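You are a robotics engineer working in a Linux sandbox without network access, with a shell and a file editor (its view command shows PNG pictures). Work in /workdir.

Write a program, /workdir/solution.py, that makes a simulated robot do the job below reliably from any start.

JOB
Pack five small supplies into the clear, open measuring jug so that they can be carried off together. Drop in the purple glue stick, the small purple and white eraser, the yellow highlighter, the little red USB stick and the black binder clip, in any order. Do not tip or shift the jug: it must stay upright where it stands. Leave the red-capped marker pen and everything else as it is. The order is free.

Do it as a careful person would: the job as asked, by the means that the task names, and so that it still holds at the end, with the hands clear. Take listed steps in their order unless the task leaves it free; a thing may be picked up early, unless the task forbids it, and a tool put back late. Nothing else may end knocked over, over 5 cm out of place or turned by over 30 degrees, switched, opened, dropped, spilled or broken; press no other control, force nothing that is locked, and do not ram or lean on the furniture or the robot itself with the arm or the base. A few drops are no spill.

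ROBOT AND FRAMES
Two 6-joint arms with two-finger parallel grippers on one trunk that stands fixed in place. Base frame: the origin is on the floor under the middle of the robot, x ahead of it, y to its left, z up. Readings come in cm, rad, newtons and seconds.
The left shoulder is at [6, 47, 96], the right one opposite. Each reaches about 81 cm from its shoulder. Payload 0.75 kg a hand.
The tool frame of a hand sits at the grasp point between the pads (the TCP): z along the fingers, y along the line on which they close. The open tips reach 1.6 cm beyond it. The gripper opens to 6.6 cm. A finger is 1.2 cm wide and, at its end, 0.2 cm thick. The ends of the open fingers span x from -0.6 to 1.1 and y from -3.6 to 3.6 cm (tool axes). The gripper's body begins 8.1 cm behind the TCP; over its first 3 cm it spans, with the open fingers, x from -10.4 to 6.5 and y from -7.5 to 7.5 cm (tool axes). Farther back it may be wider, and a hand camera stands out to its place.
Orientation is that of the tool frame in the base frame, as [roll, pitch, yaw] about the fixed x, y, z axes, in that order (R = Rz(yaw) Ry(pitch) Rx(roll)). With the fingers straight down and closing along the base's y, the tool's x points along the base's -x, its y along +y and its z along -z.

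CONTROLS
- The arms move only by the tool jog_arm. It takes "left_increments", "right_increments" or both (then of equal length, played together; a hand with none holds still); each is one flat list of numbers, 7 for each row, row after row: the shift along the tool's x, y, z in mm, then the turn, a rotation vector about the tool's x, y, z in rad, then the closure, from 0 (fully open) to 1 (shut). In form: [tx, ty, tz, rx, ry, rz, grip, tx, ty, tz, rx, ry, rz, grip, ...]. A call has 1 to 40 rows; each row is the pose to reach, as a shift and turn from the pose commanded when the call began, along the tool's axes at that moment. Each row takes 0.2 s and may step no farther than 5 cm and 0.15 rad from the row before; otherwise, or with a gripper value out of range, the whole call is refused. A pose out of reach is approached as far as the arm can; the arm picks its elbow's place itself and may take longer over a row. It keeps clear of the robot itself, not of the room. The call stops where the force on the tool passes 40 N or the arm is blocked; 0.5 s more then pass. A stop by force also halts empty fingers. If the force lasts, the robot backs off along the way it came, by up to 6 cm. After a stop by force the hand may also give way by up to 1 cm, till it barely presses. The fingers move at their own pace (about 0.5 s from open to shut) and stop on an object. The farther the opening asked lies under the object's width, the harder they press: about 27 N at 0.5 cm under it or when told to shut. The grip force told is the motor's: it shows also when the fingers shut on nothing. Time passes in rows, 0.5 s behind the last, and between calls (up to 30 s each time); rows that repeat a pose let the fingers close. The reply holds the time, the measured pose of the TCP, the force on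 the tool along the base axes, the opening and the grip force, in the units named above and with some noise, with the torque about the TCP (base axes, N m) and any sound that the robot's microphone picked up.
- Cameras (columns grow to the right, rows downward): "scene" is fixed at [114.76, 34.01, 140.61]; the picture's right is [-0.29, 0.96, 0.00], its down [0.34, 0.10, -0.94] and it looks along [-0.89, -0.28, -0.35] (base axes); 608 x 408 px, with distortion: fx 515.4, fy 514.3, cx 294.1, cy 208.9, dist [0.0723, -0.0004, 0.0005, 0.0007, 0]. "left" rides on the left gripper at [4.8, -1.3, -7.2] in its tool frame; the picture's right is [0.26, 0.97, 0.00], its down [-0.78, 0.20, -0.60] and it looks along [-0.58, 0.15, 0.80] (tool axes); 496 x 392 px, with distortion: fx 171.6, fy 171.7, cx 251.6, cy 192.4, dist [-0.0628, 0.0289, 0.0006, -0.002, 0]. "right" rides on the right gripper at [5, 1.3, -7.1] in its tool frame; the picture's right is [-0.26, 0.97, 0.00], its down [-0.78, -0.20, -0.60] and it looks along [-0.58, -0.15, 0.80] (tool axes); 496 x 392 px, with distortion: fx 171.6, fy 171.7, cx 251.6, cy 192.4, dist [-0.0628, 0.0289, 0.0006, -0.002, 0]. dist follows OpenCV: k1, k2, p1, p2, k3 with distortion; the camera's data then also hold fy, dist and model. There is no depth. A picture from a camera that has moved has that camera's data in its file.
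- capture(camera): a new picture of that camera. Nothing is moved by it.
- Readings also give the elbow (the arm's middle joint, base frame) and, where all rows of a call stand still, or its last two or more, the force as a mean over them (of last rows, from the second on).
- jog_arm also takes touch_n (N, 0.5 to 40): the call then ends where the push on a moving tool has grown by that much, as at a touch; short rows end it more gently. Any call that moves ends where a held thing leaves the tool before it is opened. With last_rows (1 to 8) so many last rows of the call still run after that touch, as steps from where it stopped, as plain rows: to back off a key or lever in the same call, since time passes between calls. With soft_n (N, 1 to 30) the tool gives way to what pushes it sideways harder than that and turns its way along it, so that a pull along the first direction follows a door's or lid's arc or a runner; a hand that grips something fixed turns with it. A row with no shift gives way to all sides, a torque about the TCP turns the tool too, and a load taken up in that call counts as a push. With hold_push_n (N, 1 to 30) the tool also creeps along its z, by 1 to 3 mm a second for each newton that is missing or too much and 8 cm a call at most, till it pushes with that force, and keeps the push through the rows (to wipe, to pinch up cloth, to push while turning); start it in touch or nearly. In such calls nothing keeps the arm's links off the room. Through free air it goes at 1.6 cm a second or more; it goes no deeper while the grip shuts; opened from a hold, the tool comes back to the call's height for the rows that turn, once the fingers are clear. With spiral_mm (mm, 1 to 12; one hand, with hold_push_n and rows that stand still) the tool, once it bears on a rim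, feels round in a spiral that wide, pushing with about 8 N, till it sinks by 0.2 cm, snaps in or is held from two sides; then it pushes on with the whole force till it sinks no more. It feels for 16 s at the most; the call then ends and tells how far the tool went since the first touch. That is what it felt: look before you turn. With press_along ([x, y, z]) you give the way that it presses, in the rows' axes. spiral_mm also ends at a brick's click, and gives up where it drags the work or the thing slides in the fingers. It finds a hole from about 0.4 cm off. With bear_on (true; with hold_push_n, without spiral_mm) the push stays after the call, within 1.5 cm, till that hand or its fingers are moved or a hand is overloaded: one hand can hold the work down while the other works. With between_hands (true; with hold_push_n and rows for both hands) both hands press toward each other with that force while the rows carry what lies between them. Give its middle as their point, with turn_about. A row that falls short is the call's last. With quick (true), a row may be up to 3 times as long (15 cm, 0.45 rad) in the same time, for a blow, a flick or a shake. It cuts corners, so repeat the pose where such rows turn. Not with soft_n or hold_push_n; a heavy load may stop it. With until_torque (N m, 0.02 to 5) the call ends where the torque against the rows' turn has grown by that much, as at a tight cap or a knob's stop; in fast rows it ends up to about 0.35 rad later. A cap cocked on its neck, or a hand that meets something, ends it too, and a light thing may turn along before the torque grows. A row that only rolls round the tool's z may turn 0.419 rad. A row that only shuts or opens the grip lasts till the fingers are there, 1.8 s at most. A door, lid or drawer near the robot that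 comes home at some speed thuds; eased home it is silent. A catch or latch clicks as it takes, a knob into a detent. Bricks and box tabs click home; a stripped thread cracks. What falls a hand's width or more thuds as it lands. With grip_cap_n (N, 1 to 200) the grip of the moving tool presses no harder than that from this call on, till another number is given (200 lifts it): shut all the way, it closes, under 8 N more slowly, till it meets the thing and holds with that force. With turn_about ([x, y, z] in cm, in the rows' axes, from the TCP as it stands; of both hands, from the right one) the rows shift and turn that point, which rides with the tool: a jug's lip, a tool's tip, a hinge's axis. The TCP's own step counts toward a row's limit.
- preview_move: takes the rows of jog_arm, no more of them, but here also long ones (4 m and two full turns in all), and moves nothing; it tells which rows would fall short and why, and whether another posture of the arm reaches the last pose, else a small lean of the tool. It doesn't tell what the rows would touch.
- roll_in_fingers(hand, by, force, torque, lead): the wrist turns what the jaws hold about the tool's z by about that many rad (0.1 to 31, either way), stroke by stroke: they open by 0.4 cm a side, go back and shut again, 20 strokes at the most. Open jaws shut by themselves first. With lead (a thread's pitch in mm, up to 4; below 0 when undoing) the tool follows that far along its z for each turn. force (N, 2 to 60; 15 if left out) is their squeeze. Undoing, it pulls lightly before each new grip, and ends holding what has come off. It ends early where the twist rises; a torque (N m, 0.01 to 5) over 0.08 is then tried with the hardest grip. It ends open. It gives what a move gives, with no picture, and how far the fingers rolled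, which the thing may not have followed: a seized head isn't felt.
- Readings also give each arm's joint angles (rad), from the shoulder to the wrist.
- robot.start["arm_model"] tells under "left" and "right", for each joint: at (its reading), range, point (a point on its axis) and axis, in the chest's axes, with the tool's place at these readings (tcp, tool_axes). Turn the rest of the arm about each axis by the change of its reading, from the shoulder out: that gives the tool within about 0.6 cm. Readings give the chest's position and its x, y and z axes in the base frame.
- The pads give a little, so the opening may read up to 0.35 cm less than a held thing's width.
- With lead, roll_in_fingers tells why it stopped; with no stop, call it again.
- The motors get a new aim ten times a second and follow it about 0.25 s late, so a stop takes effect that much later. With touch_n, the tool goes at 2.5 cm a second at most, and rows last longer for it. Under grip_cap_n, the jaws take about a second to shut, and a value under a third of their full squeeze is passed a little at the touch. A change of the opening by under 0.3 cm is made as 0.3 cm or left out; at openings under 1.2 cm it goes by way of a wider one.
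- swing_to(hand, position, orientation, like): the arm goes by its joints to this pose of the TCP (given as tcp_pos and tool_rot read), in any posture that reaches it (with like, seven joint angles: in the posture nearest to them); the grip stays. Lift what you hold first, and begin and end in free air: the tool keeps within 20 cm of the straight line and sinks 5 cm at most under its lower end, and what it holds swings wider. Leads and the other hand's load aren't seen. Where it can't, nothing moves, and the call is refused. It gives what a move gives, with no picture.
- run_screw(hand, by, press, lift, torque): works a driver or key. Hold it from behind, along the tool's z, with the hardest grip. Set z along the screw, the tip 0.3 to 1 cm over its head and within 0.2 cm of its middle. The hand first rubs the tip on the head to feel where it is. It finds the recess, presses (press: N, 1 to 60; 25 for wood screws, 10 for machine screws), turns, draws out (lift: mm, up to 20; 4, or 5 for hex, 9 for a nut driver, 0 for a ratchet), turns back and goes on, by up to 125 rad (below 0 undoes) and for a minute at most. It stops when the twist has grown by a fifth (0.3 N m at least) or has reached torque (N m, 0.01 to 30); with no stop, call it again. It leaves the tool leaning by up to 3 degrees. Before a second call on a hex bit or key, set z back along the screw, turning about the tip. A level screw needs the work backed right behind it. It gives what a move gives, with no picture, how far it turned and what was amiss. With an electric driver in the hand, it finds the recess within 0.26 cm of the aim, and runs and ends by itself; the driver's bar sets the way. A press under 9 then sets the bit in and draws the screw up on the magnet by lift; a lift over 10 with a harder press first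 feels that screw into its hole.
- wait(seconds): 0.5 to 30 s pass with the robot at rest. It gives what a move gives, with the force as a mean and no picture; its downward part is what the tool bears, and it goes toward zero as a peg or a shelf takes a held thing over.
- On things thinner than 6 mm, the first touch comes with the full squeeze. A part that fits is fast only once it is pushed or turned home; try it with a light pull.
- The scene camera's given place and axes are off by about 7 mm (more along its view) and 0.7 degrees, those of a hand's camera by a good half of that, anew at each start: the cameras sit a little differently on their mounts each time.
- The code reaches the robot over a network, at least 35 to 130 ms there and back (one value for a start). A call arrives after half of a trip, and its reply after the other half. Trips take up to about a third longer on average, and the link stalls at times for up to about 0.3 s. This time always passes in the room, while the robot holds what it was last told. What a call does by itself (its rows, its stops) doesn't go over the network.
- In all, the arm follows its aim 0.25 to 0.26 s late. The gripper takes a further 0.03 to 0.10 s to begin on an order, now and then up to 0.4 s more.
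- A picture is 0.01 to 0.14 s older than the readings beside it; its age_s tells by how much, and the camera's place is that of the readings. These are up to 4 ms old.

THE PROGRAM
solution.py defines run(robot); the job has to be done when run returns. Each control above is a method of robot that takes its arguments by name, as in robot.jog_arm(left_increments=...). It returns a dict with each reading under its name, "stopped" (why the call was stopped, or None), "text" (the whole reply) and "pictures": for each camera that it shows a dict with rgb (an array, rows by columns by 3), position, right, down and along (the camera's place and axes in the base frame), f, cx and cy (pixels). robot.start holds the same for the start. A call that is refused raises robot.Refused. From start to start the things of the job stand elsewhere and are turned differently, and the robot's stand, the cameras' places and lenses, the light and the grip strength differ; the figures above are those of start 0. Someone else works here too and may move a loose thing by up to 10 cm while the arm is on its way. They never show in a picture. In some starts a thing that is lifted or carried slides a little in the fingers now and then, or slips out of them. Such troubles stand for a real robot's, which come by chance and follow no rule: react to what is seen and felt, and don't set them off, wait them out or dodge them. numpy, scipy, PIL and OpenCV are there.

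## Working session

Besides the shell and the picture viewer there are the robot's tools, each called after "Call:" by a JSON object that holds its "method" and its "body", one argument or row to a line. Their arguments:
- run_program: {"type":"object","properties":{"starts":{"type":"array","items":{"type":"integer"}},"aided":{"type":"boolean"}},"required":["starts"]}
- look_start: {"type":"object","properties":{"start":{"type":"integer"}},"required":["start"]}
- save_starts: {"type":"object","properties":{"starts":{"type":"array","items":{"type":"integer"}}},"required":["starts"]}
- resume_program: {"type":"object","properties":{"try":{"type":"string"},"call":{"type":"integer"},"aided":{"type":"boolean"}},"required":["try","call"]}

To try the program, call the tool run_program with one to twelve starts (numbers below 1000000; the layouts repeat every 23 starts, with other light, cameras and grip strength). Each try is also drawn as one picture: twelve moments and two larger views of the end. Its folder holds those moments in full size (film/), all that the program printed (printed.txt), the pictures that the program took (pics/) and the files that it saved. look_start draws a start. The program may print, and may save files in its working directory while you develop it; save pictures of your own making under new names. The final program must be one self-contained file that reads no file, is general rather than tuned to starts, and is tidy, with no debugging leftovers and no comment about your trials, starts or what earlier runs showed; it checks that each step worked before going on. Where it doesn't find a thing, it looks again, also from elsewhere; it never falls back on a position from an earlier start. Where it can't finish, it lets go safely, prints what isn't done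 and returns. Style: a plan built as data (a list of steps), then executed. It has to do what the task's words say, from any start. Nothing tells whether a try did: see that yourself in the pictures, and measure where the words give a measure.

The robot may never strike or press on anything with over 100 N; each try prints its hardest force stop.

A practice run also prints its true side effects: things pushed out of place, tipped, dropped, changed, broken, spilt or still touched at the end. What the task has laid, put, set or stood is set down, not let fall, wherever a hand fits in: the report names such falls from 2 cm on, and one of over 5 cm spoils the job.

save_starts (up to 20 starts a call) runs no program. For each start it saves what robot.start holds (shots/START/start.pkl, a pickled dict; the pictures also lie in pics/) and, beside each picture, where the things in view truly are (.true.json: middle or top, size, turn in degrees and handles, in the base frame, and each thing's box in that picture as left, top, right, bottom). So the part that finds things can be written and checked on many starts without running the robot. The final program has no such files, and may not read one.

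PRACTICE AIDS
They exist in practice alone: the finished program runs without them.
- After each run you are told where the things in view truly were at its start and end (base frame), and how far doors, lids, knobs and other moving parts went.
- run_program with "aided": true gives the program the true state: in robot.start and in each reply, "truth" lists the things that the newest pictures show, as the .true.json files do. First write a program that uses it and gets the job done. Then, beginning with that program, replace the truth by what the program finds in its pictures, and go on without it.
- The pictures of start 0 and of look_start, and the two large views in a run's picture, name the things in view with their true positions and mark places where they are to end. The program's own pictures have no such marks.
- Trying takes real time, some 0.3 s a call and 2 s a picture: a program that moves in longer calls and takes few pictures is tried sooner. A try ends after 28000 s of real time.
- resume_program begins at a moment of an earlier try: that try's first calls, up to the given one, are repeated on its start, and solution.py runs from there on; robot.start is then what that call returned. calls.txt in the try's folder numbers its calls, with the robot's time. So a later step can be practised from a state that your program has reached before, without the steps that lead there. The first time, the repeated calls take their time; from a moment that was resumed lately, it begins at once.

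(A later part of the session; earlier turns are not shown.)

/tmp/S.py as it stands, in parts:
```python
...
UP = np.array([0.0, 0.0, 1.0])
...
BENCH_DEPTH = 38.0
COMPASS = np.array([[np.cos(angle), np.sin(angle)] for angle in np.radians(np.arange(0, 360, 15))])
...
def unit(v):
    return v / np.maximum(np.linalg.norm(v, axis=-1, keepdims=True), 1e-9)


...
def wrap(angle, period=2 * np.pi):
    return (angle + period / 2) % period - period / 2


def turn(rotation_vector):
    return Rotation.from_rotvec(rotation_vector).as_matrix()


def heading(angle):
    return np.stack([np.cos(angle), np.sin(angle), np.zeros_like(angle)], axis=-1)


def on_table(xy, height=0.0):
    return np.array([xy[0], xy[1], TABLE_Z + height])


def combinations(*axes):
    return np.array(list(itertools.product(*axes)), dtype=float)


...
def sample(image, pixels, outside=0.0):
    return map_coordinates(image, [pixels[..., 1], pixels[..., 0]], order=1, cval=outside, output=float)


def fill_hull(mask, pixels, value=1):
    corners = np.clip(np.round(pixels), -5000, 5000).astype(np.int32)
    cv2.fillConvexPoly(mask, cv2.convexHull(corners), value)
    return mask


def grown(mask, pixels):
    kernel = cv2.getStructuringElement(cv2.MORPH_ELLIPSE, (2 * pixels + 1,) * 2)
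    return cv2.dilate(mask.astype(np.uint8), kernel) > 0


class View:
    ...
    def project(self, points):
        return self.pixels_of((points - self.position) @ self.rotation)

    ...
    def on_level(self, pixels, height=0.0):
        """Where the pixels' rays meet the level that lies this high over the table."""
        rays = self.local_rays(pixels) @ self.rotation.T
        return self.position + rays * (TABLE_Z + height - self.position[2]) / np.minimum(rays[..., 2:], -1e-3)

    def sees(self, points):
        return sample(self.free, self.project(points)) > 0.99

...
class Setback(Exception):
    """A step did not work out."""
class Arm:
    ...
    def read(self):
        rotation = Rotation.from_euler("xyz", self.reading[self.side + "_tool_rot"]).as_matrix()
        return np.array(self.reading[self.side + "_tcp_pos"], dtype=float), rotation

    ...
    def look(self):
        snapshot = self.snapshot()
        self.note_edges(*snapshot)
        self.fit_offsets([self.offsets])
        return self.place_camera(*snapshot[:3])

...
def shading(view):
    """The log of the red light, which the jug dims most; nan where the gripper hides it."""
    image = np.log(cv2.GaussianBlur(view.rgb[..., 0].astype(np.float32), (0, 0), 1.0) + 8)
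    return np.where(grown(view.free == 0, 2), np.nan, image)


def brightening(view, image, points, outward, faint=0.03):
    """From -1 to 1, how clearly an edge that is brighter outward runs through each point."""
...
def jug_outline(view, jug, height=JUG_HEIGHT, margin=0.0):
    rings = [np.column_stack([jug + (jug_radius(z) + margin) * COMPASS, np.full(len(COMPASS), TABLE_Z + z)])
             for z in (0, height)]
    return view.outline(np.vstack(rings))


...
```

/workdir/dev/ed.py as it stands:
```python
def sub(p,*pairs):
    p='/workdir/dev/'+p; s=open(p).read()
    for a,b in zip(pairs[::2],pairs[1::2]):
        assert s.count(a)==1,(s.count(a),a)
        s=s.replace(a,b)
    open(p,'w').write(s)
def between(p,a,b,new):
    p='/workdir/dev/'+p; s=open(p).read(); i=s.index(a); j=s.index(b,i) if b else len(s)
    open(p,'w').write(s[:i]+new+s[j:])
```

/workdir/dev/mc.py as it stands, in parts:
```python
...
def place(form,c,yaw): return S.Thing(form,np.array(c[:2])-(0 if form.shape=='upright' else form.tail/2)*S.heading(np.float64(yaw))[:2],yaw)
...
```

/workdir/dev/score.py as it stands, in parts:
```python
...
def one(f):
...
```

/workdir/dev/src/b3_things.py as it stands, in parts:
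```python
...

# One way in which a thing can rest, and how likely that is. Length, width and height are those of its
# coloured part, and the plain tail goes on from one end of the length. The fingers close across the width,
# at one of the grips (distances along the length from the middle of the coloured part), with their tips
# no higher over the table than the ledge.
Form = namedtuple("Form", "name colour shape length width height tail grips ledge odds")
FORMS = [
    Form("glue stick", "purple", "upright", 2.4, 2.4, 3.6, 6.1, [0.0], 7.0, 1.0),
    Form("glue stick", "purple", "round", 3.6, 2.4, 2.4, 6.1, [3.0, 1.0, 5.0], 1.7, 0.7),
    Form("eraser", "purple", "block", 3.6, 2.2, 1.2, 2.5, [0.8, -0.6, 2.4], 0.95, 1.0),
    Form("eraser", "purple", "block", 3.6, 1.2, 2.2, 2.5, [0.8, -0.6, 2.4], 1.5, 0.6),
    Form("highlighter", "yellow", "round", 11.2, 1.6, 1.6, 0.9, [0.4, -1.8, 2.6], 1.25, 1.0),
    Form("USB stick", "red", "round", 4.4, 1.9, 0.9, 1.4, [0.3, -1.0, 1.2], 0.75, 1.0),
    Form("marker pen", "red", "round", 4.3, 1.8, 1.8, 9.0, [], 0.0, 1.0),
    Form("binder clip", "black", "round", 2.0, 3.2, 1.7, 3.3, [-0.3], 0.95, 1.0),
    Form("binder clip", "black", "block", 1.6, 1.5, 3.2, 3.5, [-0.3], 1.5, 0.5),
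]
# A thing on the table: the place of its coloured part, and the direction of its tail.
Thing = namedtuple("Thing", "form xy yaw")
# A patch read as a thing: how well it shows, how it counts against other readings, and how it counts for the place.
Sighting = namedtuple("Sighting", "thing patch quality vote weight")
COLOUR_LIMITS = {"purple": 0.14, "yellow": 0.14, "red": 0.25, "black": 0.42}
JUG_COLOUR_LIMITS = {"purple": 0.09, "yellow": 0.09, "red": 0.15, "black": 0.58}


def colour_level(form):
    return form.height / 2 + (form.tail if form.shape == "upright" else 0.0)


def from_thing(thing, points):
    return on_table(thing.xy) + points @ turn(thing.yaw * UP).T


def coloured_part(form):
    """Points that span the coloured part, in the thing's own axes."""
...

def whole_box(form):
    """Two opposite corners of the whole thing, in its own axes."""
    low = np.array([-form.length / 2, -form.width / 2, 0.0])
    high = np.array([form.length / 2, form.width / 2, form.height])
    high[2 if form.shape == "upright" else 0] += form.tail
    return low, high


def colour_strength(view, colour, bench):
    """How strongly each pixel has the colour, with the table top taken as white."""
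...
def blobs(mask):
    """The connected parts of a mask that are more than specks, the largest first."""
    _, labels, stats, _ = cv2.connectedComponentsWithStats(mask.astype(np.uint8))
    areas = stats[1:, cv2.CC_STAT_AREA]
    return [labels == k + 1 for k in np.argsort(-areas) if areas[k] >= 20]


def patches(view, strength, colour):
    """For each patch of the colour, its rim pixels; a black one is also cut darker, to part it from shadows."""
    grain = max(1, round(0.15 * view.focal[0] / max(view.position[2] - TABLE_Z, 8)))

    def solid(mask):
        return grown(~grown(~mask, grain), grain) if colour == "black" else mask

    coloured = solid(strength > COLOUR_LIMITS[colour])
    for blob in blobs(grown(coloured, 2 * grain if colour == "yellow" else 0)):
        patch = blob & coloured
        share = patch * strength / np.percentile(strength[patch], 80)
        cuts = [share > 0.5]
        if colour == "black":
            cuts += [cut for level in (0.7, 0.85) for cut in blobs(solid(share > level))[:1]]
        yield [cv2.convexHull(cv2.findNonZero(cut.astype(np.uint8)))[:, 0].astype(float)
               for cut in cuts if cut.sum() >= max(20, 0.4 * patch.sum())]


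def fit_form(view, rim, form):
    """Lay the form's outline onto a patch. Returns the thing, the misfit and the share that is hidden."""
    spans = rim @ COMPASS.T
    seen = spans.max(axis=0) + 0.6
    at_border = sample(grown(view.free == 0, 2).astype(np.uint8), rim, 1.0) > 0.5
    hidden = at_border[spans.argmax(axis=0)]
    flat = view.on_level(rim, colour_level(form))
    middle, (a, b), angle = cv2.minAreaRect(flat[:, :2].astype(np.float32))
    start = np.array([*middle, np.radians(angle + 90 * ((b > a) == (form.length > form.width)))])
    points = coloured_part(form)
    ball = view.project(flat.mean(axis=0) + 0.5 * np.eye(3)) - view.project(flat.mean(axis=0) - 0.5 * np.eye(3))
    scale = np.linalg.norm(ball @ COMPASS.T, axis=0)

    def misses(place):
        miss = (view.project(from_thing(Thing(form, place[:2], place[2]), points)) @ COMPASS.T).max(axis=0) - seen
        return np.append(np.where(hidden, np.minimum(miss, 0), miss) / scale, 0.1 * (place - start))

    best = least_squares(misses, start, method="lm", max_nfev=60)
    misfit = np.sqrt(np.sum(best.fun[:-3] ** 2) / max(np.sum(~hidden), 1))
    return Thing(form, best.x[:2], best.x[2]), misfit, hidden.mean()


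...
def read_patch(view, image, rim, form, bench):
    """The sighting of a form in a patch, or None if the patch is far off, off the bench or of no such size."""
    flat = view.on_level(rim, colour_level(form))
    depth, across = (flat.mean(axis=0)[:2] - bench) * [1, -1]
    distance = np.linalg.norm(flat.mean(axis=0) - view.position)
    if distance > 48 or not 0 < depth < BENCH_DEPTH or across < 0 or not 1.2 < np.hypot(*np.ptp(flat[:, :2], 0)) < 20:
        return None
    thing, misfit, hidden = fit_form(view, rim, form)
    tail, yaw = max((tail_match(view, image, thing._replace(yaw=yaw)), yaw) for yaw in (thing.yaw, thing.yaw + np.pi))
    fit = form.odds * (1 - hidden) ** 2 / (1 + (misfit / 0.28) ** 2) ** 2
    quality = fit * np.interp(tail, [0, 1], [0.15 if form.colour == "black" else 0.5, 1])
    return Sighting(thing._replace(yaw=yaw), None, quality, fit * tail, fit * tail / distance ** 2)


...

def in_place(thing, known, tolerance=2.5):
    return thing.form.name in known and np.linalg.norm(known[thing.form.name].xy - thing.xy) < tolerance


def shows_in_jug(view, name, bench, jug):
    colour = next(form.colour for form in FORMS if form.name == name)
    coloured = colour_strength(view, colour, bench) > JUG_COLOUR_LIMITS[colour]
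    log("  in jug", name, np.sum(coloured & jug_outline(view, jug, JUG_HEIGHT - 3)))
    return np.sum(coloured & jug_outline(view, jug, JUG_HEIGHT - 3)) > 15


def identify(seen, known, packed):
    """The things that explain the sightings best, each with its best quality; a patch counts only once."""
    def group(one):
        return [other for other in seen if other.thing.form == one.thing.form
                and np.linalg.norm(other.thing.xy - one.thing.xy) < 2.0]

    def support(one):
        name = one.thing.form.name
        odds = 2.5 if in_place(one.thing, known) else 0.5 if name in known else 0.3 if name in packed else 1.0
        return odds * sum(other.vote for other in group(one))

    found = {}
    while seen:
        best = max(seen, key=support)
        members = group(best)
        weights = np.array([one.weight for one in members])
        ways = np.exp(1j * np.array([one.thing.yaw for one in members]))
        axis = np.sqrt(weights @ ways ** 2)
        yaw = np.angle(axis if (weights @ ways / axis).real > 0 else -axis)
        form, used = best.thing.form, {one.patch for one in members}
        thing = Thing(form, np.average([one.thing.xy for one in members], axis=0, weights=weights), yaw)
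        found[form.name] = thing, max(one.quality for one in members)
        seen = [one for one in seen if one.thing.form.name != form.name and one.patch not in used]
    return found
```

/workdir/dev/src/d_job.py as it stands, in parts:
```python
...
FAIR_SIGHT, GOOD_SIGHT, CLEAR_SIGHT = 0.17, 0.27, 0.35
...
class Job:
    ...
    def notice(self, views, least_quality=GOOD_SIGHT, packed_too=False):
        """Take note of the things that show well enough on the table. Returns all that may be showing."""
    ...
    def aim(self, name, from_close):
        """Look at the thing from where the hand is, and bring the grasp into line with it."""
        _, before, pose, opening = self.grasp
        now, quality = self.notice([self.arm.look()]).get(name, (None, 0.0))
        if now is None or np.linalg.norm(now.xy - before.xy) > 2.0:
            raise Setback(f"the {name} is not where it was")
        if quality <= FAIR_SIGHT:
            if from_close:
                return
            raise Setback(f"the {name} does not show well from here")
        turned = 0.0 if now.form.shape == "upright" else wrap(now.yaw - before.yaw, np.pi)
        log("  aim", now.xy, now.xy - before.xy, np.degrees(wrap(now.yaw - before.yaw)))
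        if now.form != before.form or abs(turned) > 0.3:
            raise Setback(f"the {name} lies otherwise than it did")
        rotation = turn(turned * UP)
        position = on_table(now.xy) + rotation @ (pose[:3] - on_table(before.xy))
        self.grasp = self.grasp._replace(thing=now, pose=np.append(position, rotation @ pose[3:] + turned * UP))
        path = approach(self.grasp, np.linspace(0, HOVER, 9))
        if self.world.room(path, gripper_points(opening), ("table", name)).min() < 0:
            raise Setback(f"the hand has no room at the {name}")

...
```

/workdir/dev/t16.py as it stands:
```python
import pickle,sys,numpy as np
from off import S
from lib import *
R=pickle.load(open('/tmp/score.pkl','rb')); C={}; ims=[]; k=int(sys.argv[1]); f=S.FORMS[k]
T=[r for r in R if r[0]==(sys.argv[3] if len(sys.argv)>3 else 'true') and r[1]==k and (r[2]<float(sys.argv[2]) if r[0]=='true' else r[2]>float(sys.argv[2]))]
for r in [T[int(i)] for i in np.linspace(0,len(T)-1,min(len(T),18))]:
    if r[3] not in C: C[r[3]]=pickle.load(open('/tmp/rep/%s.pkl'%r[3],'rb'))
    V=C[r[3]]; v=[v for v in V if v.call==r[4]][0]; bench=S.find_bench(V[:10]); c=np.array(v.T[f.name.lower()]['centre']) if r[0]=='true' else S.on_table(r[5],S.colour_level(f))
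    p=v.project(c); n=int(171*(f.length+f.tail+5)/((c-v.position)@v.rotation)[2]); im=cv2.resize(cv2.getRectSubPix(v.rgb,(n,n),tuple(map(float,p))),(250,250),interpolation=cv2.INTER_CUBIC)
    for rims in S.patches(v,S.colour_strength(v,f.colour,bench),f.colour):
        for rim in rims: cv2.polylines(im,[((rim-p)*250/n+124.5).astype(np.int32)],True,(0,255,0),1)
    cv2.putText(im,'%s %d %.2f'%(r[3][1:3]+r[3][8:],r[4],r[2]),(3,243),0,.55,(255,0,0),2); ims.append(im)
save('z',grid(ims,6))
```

View /workdir/pics/z.png

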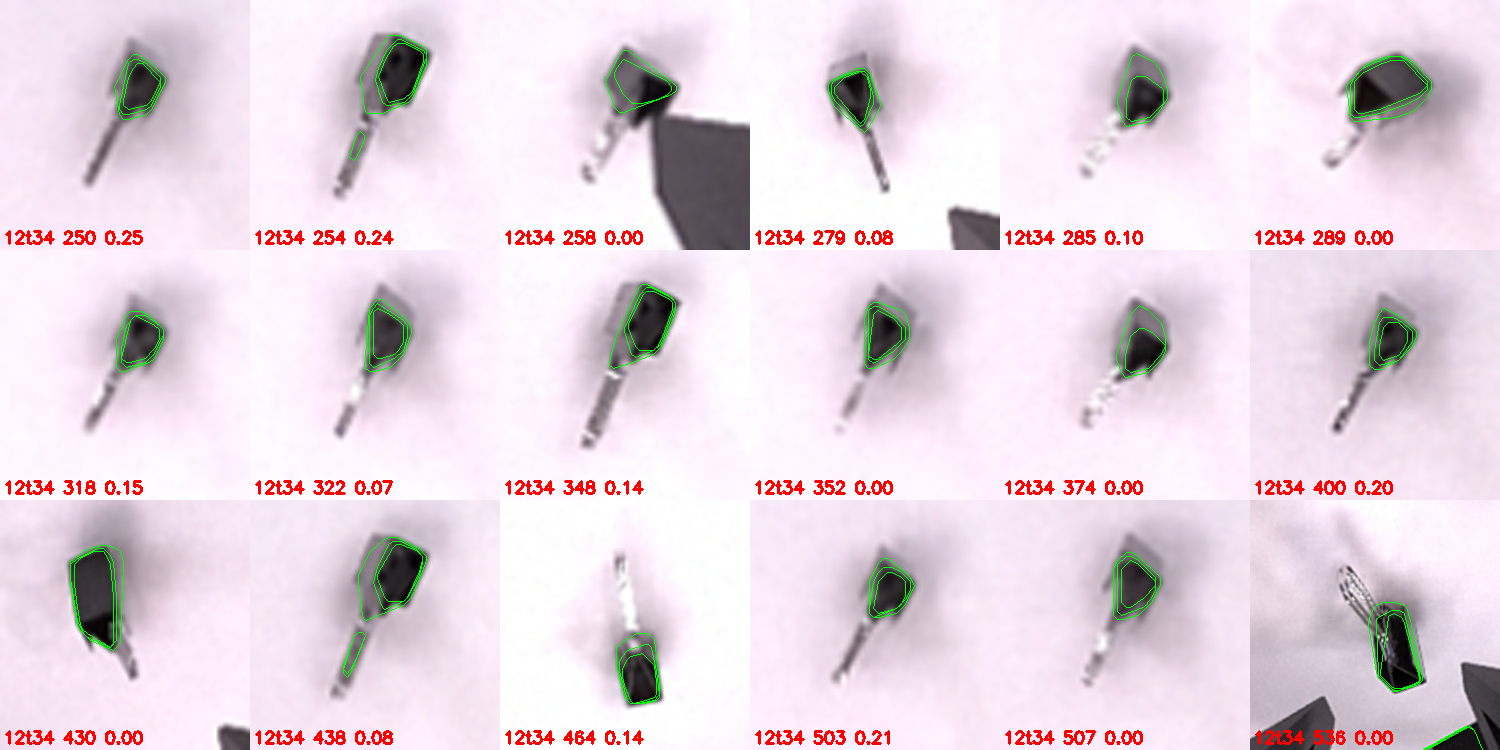

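```bash
cd /workdir/dev; cp -r src /tmp/src_011; python - <<'E'
from ed import *
between('src/b3_things.py','# One way in which a thing can rest','# A thing on the table','''# One way in which a thing can rest, and how likely that is. Length, width and height are those of its
# coloured part, and the plain tail goes on from one end of the length. Band and grips are distances along
# the length from the middle of the coloured part: to a thin band of the same colour on the tail, and to where
# the fingers may close across the width, with their tips no higher over the table than the ledge.
Form = namedtuple("Form", "name colour shape length width height tail band grips ledge odds")
FORMS = [
    Form("glue stick", "purple", "upright", 2.4, 2.4, 3.6, 6.1, None, [0.0], 7.0, 1.0),
    Form("glue stick", "purple", "round", 3.7, 2.4, 2.4, 6.1, 6.2, [3.0, 1.0, 5.0, -0.6, 6.6], 1.7, 0.8),
    Form("eraser", "purple", "block", 3.6, 2.2, 1.2, 2.5, None, [0.8, -0.6, 2.4], 0.95, 1.0),
    Form("eraser", "purple", "block", 3.6, 1.2, 2.2, 2.5, None, [0.8, -0.6, 2.4], 1.5, 0.7),
    Form("highlighter", "yellow", "round", 11.2, 1.6, 1.6, 0.9, None, [0.4, -1.8, 2.6], 1.25, 1.0),
    Form("USB stick", "red", "round", 4.4, 1.9, 0.9, 1.4, None, [0.3, -1.0, 1.2], 0.75, 1.0),
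    Form("USB stick", "red", "round", 4.4, 0.9, 1.9, 1.4, None, [0.3, -1.0, 1.2], 1.2, 0.7),
    Form("marker pen", "red", "round", 4.3, 1.8, 1.8, 9.0, 11.0, [], 0.0, 1.0),
    Form("binder clip", "black", "round", 2.0, 3.2, 1.7, 3.3, None, [-0.3], 0.95, 1.0),
    Form("binder clip", "black", "block", 1.6, 1.4, 3.2, 3.5, None, [-0.3], 1.5, 0.6),
]
''')
between('src/b3_things.py','def fit_form','def in_place','''def fit_form(view, rim, form, yaw=None):
    """Lay the form's outline onto a patch, at the yaw if one is given. Returns the thing and how well it fits."""
    spans = rim @ COMPASS.T
    seen = spans.max(axis=0) + 0.6
    at_border = sample(grown(view.free == 0, 2).astype(np.uint8), rim, 1.0) > 0.5
    hidden = at_border[spans.argmax(axis=0)]
    flat = view.on_level(rim, colour_level(form))
    middle, (a, b), angle = cv2.minAreaRect(flat[:, :2].astype(np.float32))
    start = np.array([*middle, np.radians(angle + 90 * (b > a)) if yaw is None else yaw])
    anchor = np.array([0.1, 0.1, 0.1 if yaw is None else 6.0])
    points = coloured_part(form)
    ball = view.project(flat.mean(axis=0) + 0.5 * np.eye(3)) - view.project(flat.mean(axis=0) - 0.5 * np.eye(3))
    scale = np.linalg.norm(ball @ COMPASS.T, axis=0)

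    def misses(place):
        miss = (view.project(from_thing(Thing(form, place[:2], place[2]), points)) @ COMPASS.T).max(axis=0) - seen
        return np.append(np.where(hidden, np.minimum(miss, 0), miss) / scale, anchor * (place - start))

    best = least_squares(misses, start, method="lm", max_nfev=60)
    misfit = np.sqrt(np.sum(best.fun[:-3] ** 2) / max(np.sum(~hidden), 1))
    return Thing(form, best.x[:2], best.x[2]), (1 - hidden.mean()) ** 2 / (1 + (misfit / 0.28) ** 2) ** 2


def clarity(value, half):
    """From 0 to 1, how clearly a value is more than the one that counts as half."""
    return value ** 3 / (value ** 3 + half ** 3)


def flanks(view, image, thing, near, far):
    """How clearly two edges run side by side from near to far along a thing's axis; nan if hidden."""
    stations = np.linspace(near, far, 9)
    middle = from_thing(thing, combinations(stations, [0], [thing.form.height / 2]))
    across = heading(thing.yaw + np.pi / 2)
    middle = middle[view.sees(middle + 1.5 * across) & view.sees(middle - 1.5 * across)]
    if len(middle) < 4:
        return np.nan
    halves = np.arange(min(0.4, thing.form.width / 4), thing.form.width / 2 + 0.7, 0.1)[:, None, None]
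    return min(np.abs(brightening(view, image, middle + side * halves * across, across, 0.07).mean(axis=1)).max()
               for side in (-1, 1))


def tail_match(view, image, strength, thing):
    """Up to 1, how clearly the tail shows where it should with nothing more at either end; up to 3 by its band."""
    form = thing.form
    end, tail = form.length / 2, form.tail
    if form.shape == "upright" or tail < 1:
        return 0.7
    if form.band:
        points = from_thing(thing, combinations(form.band + np.linspace(-1.2, 1.8, 16), (-0.5, 0, 0.5), [form.height]))
        if view.sees(points).all():
            profile = sample(strength, view.project(points - 0.4 * UP)).reshape(-1, 3).max(axis=1)
            return 0.1 + 2.9 * clarity(profile.max() - max(profile[:4].min(), profile[-4:].min()), 0.08)
    strips = [(end + 0.3 * tail, end + min(0.9 * tail, 6)), (end + tail + 1.0, end + tail + 3.2), (-end - 1, -end - 3)]
    shown = clarity(np.array([flanks(view, image, thing, *strip) for strip in strips]), 0.4)
    on_tail, beyond, before = np.nan_to_num(shown, nan=0.35)
    return (0.15 + 0.85 * on_tail) * (1 - 0.9 * beyond) * (1 - 0.9 * before)


def find_wire(view, image, rim, form):
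    """From 0 to 1, how clearly a clip's wire handles and nothing else stand out from a patch, and their direction."""
    middle = view.on_level(np.array(cv2.minAreaRect(rim.astype(np.float32))[0]), colour_level(form))
    yaws = np.radians(np.arange(0.0, 360, 4))
    across = heading(yaws + np.pi / 2) if form.width > form.height else UP
    stations, legs = np.linspace(1.9, 3.9, 9)[:, None, None], np.array([-0.5, 0.5])[:, None, None, None]
    pixels = view.project(middle + stations * heading(yaws) + legs * across)
    body = grown(fill_hull(np.zeros_like(view.free), rim), 2)
    image = np.where(body, np.nan, image)
    normal = 1.5 * unit(pixels[:, -1:] - pixels[:, :1])[..., ::-1] * [1, -1]
    levels = np.array([sample(image, pixels + step * normal, np.nan) for step in np.arange(-2, 2.1, 0.5)])
    ridge = np.abs(2 * levels[2:-2] - levels[4:] - levels[:-4]).max(axis=0)
    shown = np.nansum(ridge / (ridge + 0.15), axis=(0, 1)) / np.maximum(np.isfinite(ridge).sum(axis=(0, 1)), 8)
    near = np.abs(wrap(yaws - yaws[shown.argmax()])) < 0.8
    yaw = np.angle(np.maximum(shown - 0.8 * shown.max(), 0)[near] @ np.exp(1j * yaws[near]))
    return 0.02 + clarity(shown.max() - np.percentile(shown[~near], 85), 0.2), yaw


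def read_patch(view, image, strength, rim, form, bench):
    """The sighting of a form in a patch, or None if the patch is far off, off the bench or of no such size."""
    flat = view.on_level(rim, colour_level(form))
    depth, across = (flat.mean(axis=0)[:2] - bench) * [1, -1]
    distance = np.linalg.norm(flat.mean(axis=0) - view.position)
    if distance > 48 or not -1 < depth < BENCH_DEPTH or across < 0 or not 1.2 < np.hypot(*np.ptp(flat[:, :2], 0)) < 20:
        return None
    if form.colour == "black":
        tail, yaw = find_wire(view, image, rim, form)
        thing, fit = fit_form(view, rim, form, yaw)
    else:
        thing, fit = fit_form(view, rim, form)
        ways = thing, thing._replace(yaw=thing.yaw + np.pi)
        tail, thing = max(((tail_match(view, image, strength, way), way) for way in ways), key=lambda pair: pair[0])
    fit *= form.odds
    quality = fit * np.interp(tail, [0, 1], [0.15 if form.colour == "black" else 0.5, 1])
    return Sighting(thing, None, quality, fit * tail, fit * tail / distance ** 2)


def sightings(view, forms, bench, jug):
    """Every way to read a patch of the picture as one of the forms, on the table outside the jug."""
    behind_jug, image = jug_outline(view, jug).astype(np.uint8), shading(view)
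    for colour in sorted({form.colour for form in forms}):
        strength = colour_strength(view, colour, bench)
        for number, rims in enumerate(patches(view, strength, colour)):
            rims = [rim for rim in rims if sample(behind_jug, rim).mean() < 0.6]
            for form in (form for form in forms if form.colour == colour):
                readings = [read_patch(view, image, strength, rim, form, bench) for rim in rims]
                best = max(filter(None, readings), key=lambda one: one.quality, default=None)
                if best and best.quality > 0.05:
                    yield best._replace(patch=(view, colour, number))


''')
E
cat > sc.sh <<'E'
python score.py '012*' '011_start2[3-8]' '011_start5' '011_start32' "$@"
E
time sh sc.sh
```

```text
 0 glue stick   n 102 >.17 0.90 >.27 0.89 med 0.73 [-0.14  0.02  0.  ] [0.31 0.52 0.  ] | false>.17 {-1: 2, 1: 6} >.27 {-1: 1, 1: 4}
 1 glue stick   n  36 >.17 0.39 >.27 0.14 med 0.15 [-0.03 -0.44 -2.05] [0.12 0.16 1.6 ] | false>.17 {0: 2, -1: 1, 1: 1} >.27 {0: 1, 1: 1}
 2 eraser       n 135 >.17 0.86 >.27 0.82 med 0.56 [ 0.2  -0.14 -0.11] [0.5  0.42 1.6 ] | false>.17 {2: 10} >.27 {2: 6}
 3 eraser       n   0  | false>.17 {2: 3, -1: 1} >.27 {2: 2, -1: 1}
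 4 highlighter  n  99 >.17 0.97 >.27 0.96 med 0.70 [0.74 0.1  0.1 ] [0.46 0.24 0.95] | false>.17 {4: 1} >.27 {4: 1}
 5 USB stick    n 154 >.17 0.86 >.27 0.82 med 0.61 [ 0.1   0.11 -0.12] [0.41 0.23 1.62] | false>.17 {-1: 29, 5: 1, 6: 7} >.27 {-1: 25, 6: 5}
 6 USB stick    n  87 >.17 0.91 >.27 0.79 med 0.45 [-0.16  0.06 -0.49] [0.3  0.14 1.14] | false>.17 {5: 1, -1: 1} >.27 {5: 1}
 7 marker pen   n 180 >.17 0.97 >.27 0.97 med 0.72 [-0.2   0.03 -0.07] [0.25 0.41 1.11] | false>.17 {-1: 35, 7: 5} >.27 {-1: 23, 7: 2}
 8 binder clip  n 195 >.17 0.97 >.27 0.93 med 0.66 [ 0.13 -0.11 -0.09] [0.27 0.42 2.13] | false>.17 {-1: 13, 8: 1} >.27 {-1: 4}
 9 binder clip  n  38 >.17 1.00 >.27 0.76 med 0.33 [ 0.28 -0.27  0.35] [0.17 0.09 3.07] | false>.17 {-1: 20, 8: 3} >.27 {8: 1, -1: 3}
real	1m58.069s
user	3m35.623s
sys	0m9.712s
```

```bash
cd /workdir/dev; python t16.py 1 .27; cp ../pics/z.png /tmp/a.png; python t16.py 2 .17; cp ../pics/z.png /tmp/b.png; python -c "
import cv2,numpy as np
cv2.imwrite('/workdir/pics/y.png',np.vstack([cv2.imread('/tmp/a.png')[:500],cv2.imread('/tmp/b.png')]))"; for k in 5 7 8 9; do python t16.py $k .17 false; cp ../pics/z.png /tmp/f$k.png; done;  python -c "
import cv2,numpy as np
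cv2.imwrite('/workdir/pics/z.png',cv2.resize(np.vstack([np.hstack([cv2.imread('/tmp/f%d.png'%k) for k in ks]) for ks in ((5,7),(8,9))]),None,fx=.6,fy=.6,interpolation=cv2.INTER_AREA))"
```

```text
(no output)
```

View /workdir/pics/y.png

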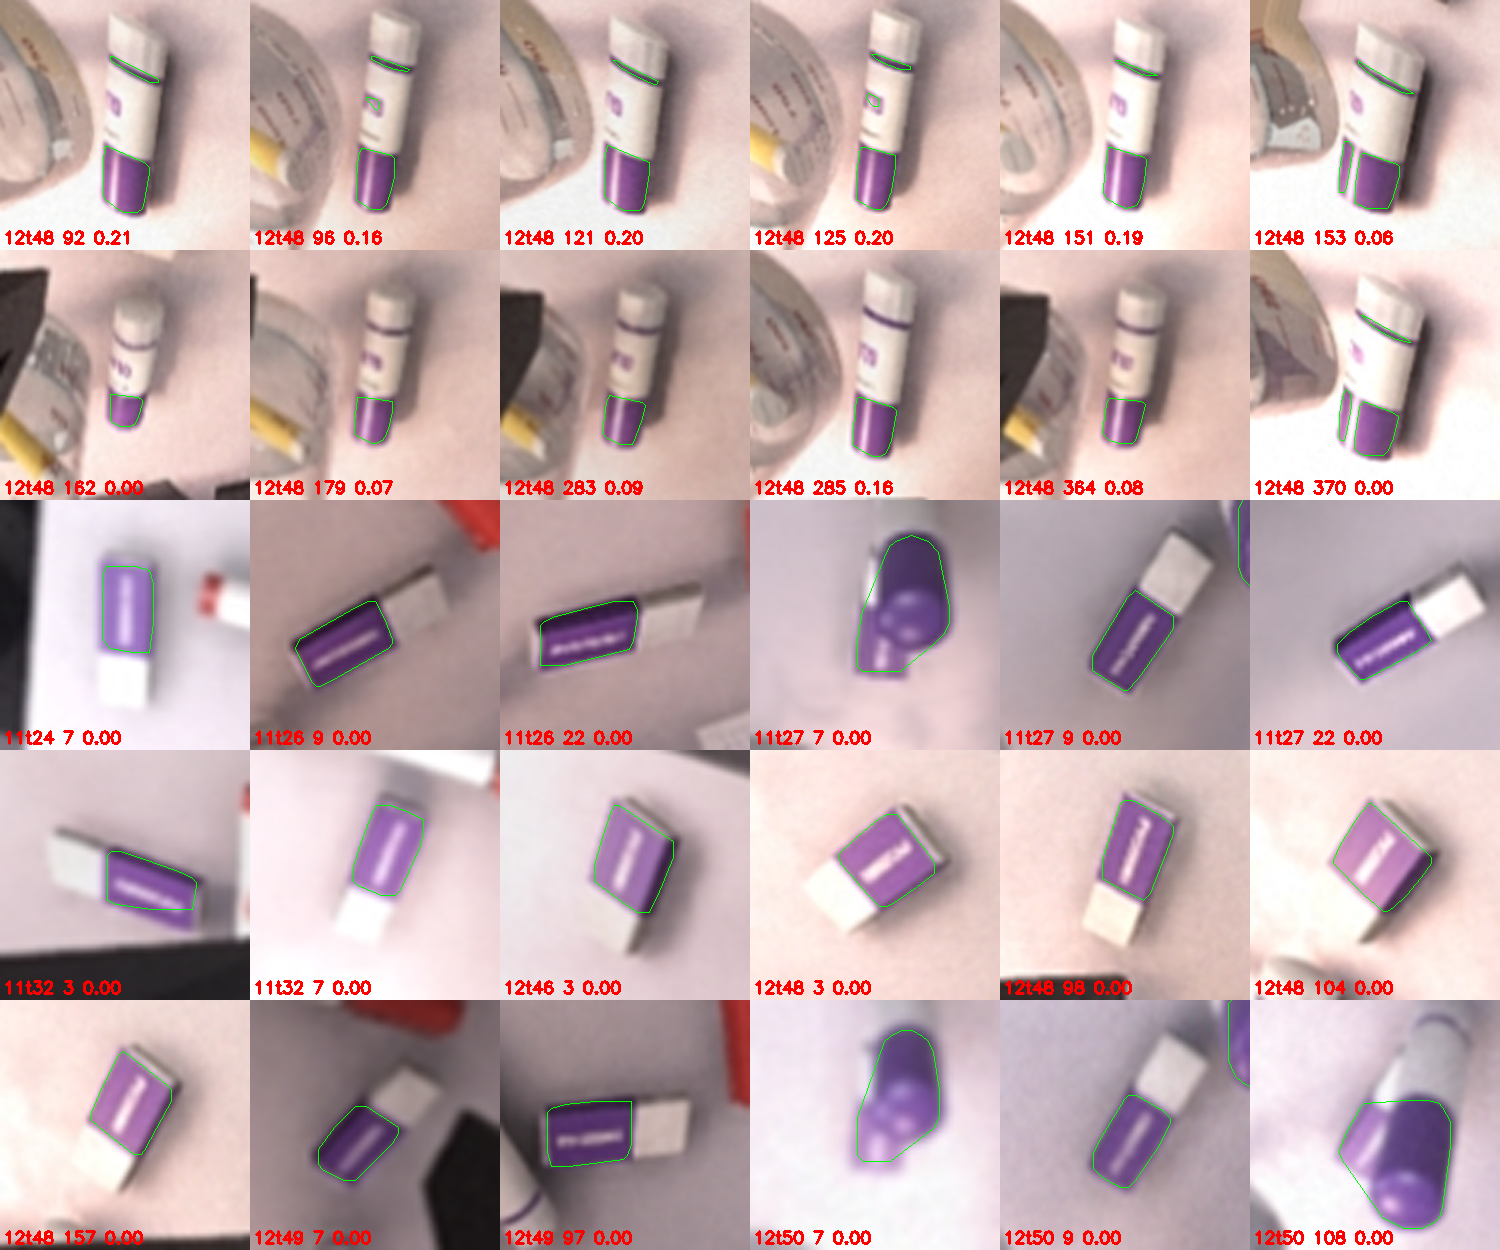

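View /workdir/pics/z.png

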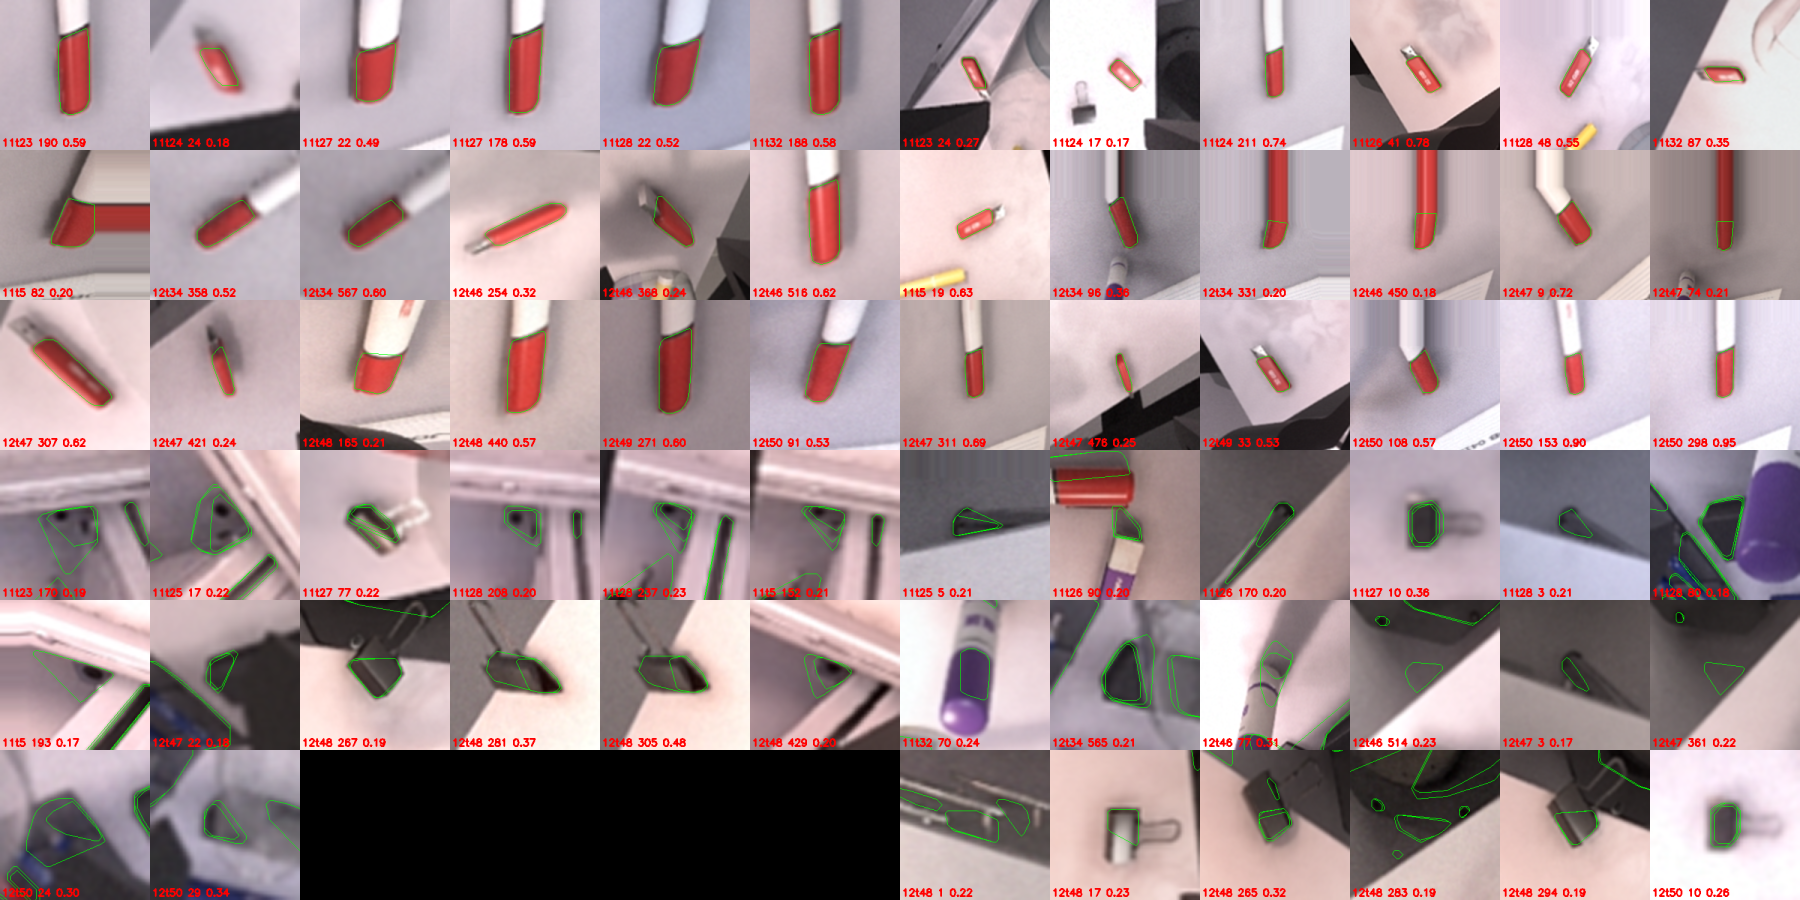

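```bash
cd /workdir/dev; python - <<'E'
from ed import *
sub('src/b3_things.py','''def whole_box(form):''','''def showing_part(thing, eye):
    """The points of the coloured part, but for those that a solid tail hides from the eye."""
    form, points = thing.form, coloured_part(thing.form)
    if form.shape == "upright" or form.colour == "black" or form.tail < 2:
        return points
    ahead = points + 0.05 * unit((eye - on_table(thing.xy)) @ turn(thing.yaw * UP) - points)
    section = (ahead[:, 1:] - [0, form.height / 2]) / [form.width / 2, form.height / 2]
    return points[(points[:, 0] < 0) | (np.linalg.norm(section, 2 if form.shape == "round" else np.inf, axis=1) > 1)]


def whole_box(form):''',
'''def fit_form(view, rim, form, yaw=None):
    """Lay the form's outline onto a patch, at the yaw if one is given. Returns the thing and how well it fits."""
''','''def fit_form(view, rim, guess, firmness):
    """Lay a thing's outline onto a patch, keeping to its yaw so firmly. Returns the thing and how well it fits."""
''',
'''    flat = view.on_level(rim, colour_level(form))
    middle, (a, b), angle = cv2.minAreaRect(flat[:, :2].astype(np.float32))
    start = np.array([*middle, np.radians(angle + 90 * (b > a)) if yaw is None else yaw])
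    anchor = np.array([0.1, 0.1, 0.1 if yaw is None else 6.0])
    points = coloured_part(form)
    ball = view.project(flat.mean(axis=0) + 0.5 * np.eye(3)) - view.project(flat.mean(axis=0) - 0.5 * np.eye(3))
''','''    form, start, anchor = guess.form, np.append(guess.xy, guess.yaw), np.array([0.1, 0.1, firmness])
    points, middle = showing_part(guess, view.position), on_table(guess.xy, colour_level(form))
    ball = view.project(middle + 0.5 * np.eye(3)) - view.project(middle - 0.5 * np.eye(3))
''',
'''            return 0.1 + 2.9 * clarity(profile.max() - max(profile[:4].min(), profile[-4:].min()), 0.08)
''','''            peak = profile.max() - max(profile[:4].min(), profile[-4:].min(), -0.05)
            return 0.1 + 2.9 * clarity(max(peak, 0), 0.7 * COLOUR_LIMITS[form.colour])
''','not -1 < depth','not 0 < depth')
between('src/b3_things.py','''    if form.colour == "black":
        tail, yaw = find_wire''','def sightings','''    xy, (a, b), angle = cv2.minAreaRect(flat[:, :2].astype(np.float32))
    if form.colour == "black":
        tail, yaw = find_wire(view, image, rim, form)
        thing, fit = fit_form(view, rim, Thing(form, xy, yaw), 6.0)
    else:
        ways = [fit_form(view, rim, Thing(form, xy, np.radians(angle + 90 * (b > a) + way)), 0.1) for way in (0, 180)]
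        ways = [(thing, fit, tail_match(view, image, strength, thing)) for thing, fit in ways]
        thing, fit, tail = max(ways, key=lambda way: way[1] * way[2])
    fit *= form.odds
    quality = fit * np.interp(tail, [0, 1], [0.15 if form.colour == "black" else 0.5, 1])
    return Sighting(thing, None, quality, fit * tail, fit * tail / distance ** 2)


''')
E
sh sc.sh
```

```text
 0 glue stick   n 102 >.17 0.89 >.27 0.88 med 0.73 [0.06 0.06 0.  ] [0.34 0.51 0.  ] | false>.17 {-1: 1, 1: 1} >.27 {1: 1}
 1 glue stick   n  36 >.17 0.83 >.27 0.72 med 0.33 [ 0.13 -0.46 -2.29] [0.12 0.16 3.86] | false>.17 {-1: 1, 0: 3, 1: 1} >.27 {0: 3, 1: 1}
 2 eraser       n 135 >.17 0.87 >.27 0.84 med 0.59 [ 0.24 -0.14  0.12] [0.47 0.42 1.64] | false>.17 {2: 12, -1: 4} >.27 {2: 8, -1: 3}
 3 eraser       n   0  | false>.17 {2: 1, -1: 1} >.27 {2: 1, -1: 1}
 4 highlighter  n  99 >.17 0.97 >.27 0.96 med 0.70 [0.39 0.02 0.1 ] [0.54 0.26 0.95] | false>.17 {} >.27 {}
 5 USB stick    n 154 >.17 0.90 >.27 0.86 med 0.62 [ 0.09  0.11 -0.  ] [0.4  0.23 1.71] | false>.17 {-1: 27, 5: 1, 6: 8} >.27 {-1: 25, 6: 5}
 6 USB stick    n  87 >.17 0.91 >.27 0.79 med 0.45 [-0.16  0.06 -0.49] [0.3  0.14 1.15] | false>.17 {5: 1, -1: 1} >.27 {5: 1}
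 7 marker pen   n 180 >.17 1.00 >.27 1.00 med 0.88 [-0.03  0.   -0.19] [0.24 0.41 1.12] | false>.17 {-1: 15} >.27 {-1: 10}
 8 binder clip  n 195 >.17 0.97 >.27 0.93 med 0.66 [ 0.13 -0.11 -0.1 ] [0.27 0.42 2.12] | false>.17 {-1: 13, 8: 1} >.27 {-1: 4}
 9 binder clip  n  38 >.17 1.00 >.27 0.76 med 0.33 [ 0.28 -0.27  0.35] [0.17 0.09 3.07] | false>.17 {-1: 9, 8: 3} >.27 {8: 1, -1: 3}
```

```bash
cd /workdir/dev; for a in "1 .17 false" "7 .17 false" "0 .17" "1 .27" "2 .17 false"; do python t16.py $a; cp ../pics/z.png "/tmp/g${a// /}.png"; done;  python -c "
import cv2,numpy as np
cv2.imwrite('/workdir/pics/z.png',cv2.resize(np.vstack([cv2.imread('/tmp/g%s.png'%k)[:500] for k in ('1.17false','7.17false','0.17','1.27')]),None,fx=.7,fy=.7,interpolation=cv2.INTER_AREA))"
```

```text
(no output)
```

View /workdir/pics/z.png

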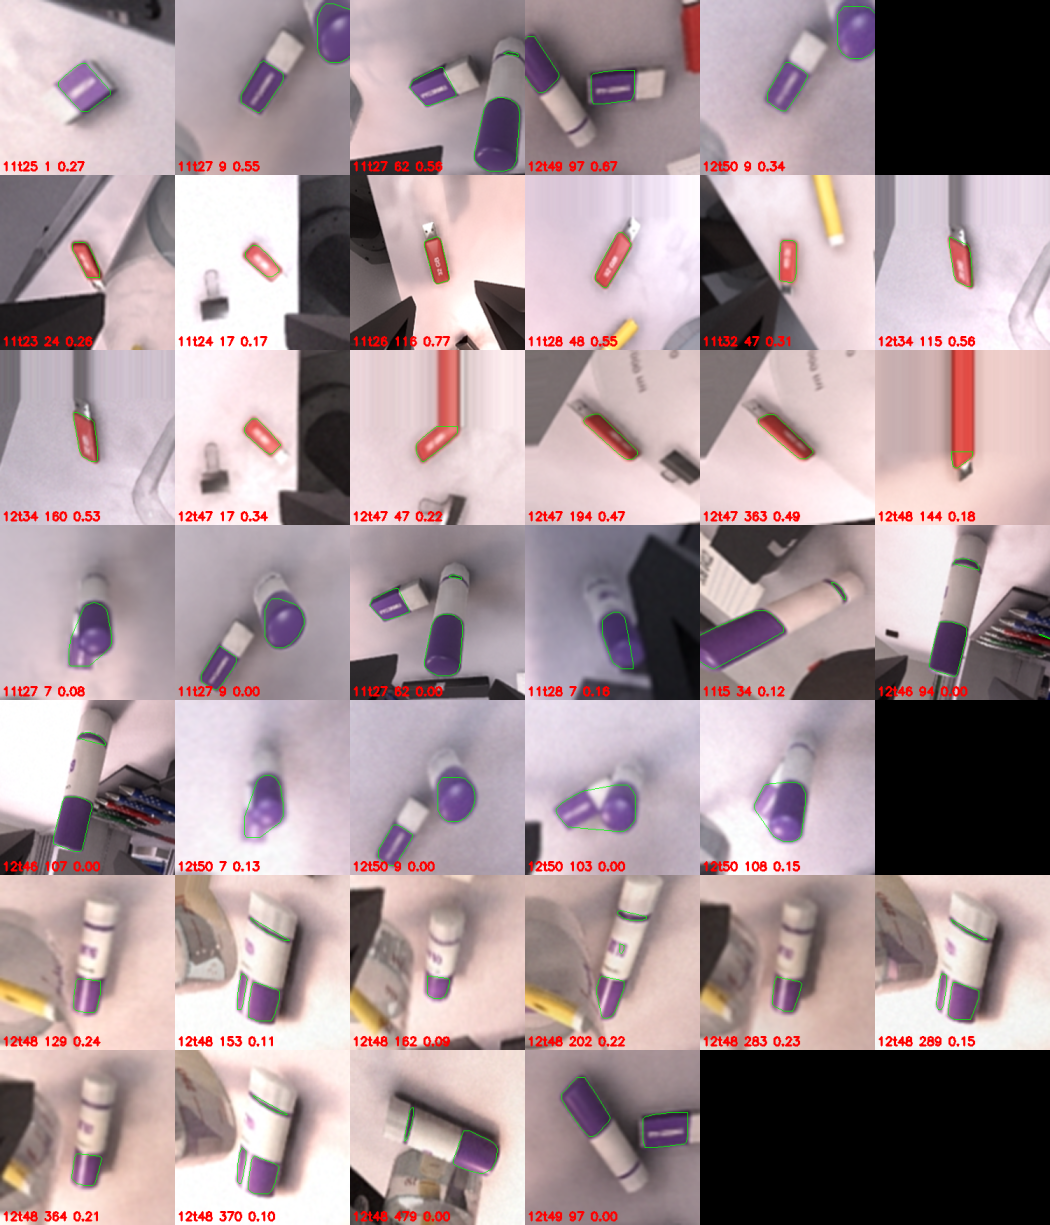

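```bash
cd /workdir/dev; python - <<'E'
from ed import *
between('src/b3_things.py','def in_place','def shows_in_jug','''def in_place(thing, known):
    return thing.form.name in known and np.linalg.norm(known[thing.form.name].xy - thing.xy) < 2.5


def shows_at(view, thing, bench):
    """Whether the thing's colour fills much of its outline, as far as that is in sight."""
    outline = view.outline(from_thing(thing, coloured_part(thing.form))) & (view.free > 0)
    coloured = colour_strength(view, thing.form.colour, bench) > COLOUR_LIMITS[thing.form.colour]
    return np.sum(coloured & outline) >= 0.4 * outline.sum()


''')
between('src/b3_things.py','def identify',None,'''def merged(members):
    """The mean of some sightings of one thing, and their best quality."""
    weights = np.array([one.weight for one in members])
    ways = np.exp(1j * np.array([one.thing.yaw for one in members]))
    axis = np.sqrt(weights @ ways ** 2)
    yaw = np.angle(axis if (weights @ ways / axis).real > 0 else -axis)
    xy = np.average([one.thing.xy for one in members], axis=0, weights=weights)
    return Thing(members[0].thing.form, xy, yaw), max(one.quality for one in members)


def identify(seen, known, packed):
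    """The things that together explain the sightings best, each with its quality; a patch counts only once."""
    def support(members):
        thing, name = members[0].thing, members[0].thing.form.name
        odds = 0.3 if name in packed else 1.0
        if name in known:
            odds = np.interp(np.linalg.norm(known[name].xy - thing.xy), [2, 3, 12, 20], [2.5, 0.5, 0.5, 0.15])
        return odds * sum(one.vote for one in members)

    def share_out(names):
        """Each of the names in turn takes the best supported group of the sightings that are left."""
        groups, used = {}, set()
        for name in names:
            left = [one for one in seen if one.thing.form.name == name and one.patch not in used]
            if left:
                groups[name] = max(([other for other in left if other.thing.form == one.thing.form
                                     and np.linalg.norm(other.thing.xy - one.thing.xy) < 2.0] for one in left),
                                   key=support)
                used |= {one.patch for one in groups[name]}
        return groups

    found = {}
    for colour in COLOUR_LIMITS:
        ways = map(share_out, itertools.permutations(sorted({form.name for form in FORMS if form.colour == colour})))
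        best = max(ways, key=lambda groups: sum(np.log1p(8 * support(members)) for members in groups.values()))
        found.update((name, merged(members)) for name, members in best.items())
    return found


''')
sub('src/b3_things.py','''    for blob in blobs(grown(coloured, 2 * grain if colour == "yellow" else 0)):''','''    for blob in blobs(grown(coloured, COLOUR_GAPS[colour] * grain)):''',
'''JUG_COLOUR_LIMITS = {''','''# How wide a pale line or a gleam may be that runs through a patch, in steps of 0.3 cm.
COLOUR_GAPS = {"purple": 1, "yellow": 2, "red": 1, "black": 0}
JUG_COLOUR_LIMITS = {''','0.1 + 2.9 * clarity','0.1 + 1.9 * clarity','up to 3 by','up to 2 by')
s=open('src/b3_things.py').read()
a='''# How wide a pale line or a gleam may be that runs through a patch, in steps of 0.3 cm.
COLOUR_GAPS = {"purple": 1, "yellow": 2, "red": 1, "black": 0}
'''
b='JUG_COLOUR_LIMITS = {"purple": 0.09, "yellow": 0.09, "red": 0.15, "black": 0.58}\n'
sub('src/b3_things.py',a+b,b+a)
between('src/d_job.py','''        now, quality = self.notice([self.arm.look()])''','''        turned = 0.0 if''','''        view = self.arm.look()
        now, quality = self.notice([view]).get(name, (None, 0.0))
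        if quality <= FAIR_SIGHT:
            if from_close and shows_at(view, before, self.world.bench):
                return
            raise Setback(f"the {name} does not show well where it was")
        if np.linalg.norm(now.xy - before.xy) > 2.0:
            raise Setback(f"the {name} is not where it was")
''')
E
sh sc.sh
```

```text
 0 glue stick   n 102 >.17 0.92 >.27 0.91 med 0.73 [0.06 0.04 0.  ] [0.35 0.52 0.  ] | false>.17 {1: 1} >.27 {1: 1}
 1 glue stick   n  36 >.17 0.94 >.27 0.81 med 0.34 [ 0.11 -0.44 -2.42] [0.12 0.16 3.75] | false>.17 {-1: 1} >.27 {}
 2 eraser       n 135 >.17 0.91 >.27 0.88 med 0.61 [ 0.25 -0.15  0.12] [0.47 0.42 1.62] | false>.17 {2: 9, -1: 4} >.27 {2: 7, -1: 3}
 3 eraser       n   0  | false>.17 {2: 1, -1: 1} >.27 {2: 1, -1: 1}
 4 highlighter  n  99 >.17 0.97 >.27 0.96 med 0.70 [0.39 0.02 0.1 ] [0.54 0.26 0.95] | false>.17 {} >.27 {}
 5 USB stick    n 154 >.17 0.90 >.27 0.86 med 0.62 [ 0.09  0.11 -0.  ] [0.4  0.23 1.71] | false>.17 {-1: 27, 5: 1, 6: 8} >.27 {-1: 25, 6: 5}
 6 USB stick    n  87 >.17 0.91 >.27 0.79 med 0.45 [-0.16  0.06 -0.49] [0.3  0.14 1.15] | false>.17 {5: 1, -1: 1} >.27 {5: 1}
 7 marker pen   n 180 >.17 1.00 >.27 1.00 med 0.88 [-0.03  0.   -0.19] [0.24 0.41 1.12] | false>.17 {-1: 15} >.27 {-1: 10}
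 8 binder clip  n 195 >.17 0.97 >.27 0.93 med 0.66 [ 0.13 -0.11 -0.1 ] [0.27 0.42 2.12] | false>.17 {-1: 13, 8: 1} >.27 {-1: 4}
 9 binder clip  n  38 >.17 1.00 >.27 0.76 med 0.33 [ 0.28 -0.27  0.35] [0.17 0.09 3.07] | false>.17 {-1: 9, 8: 3} >.27 {8: 1, -1: 3}
```

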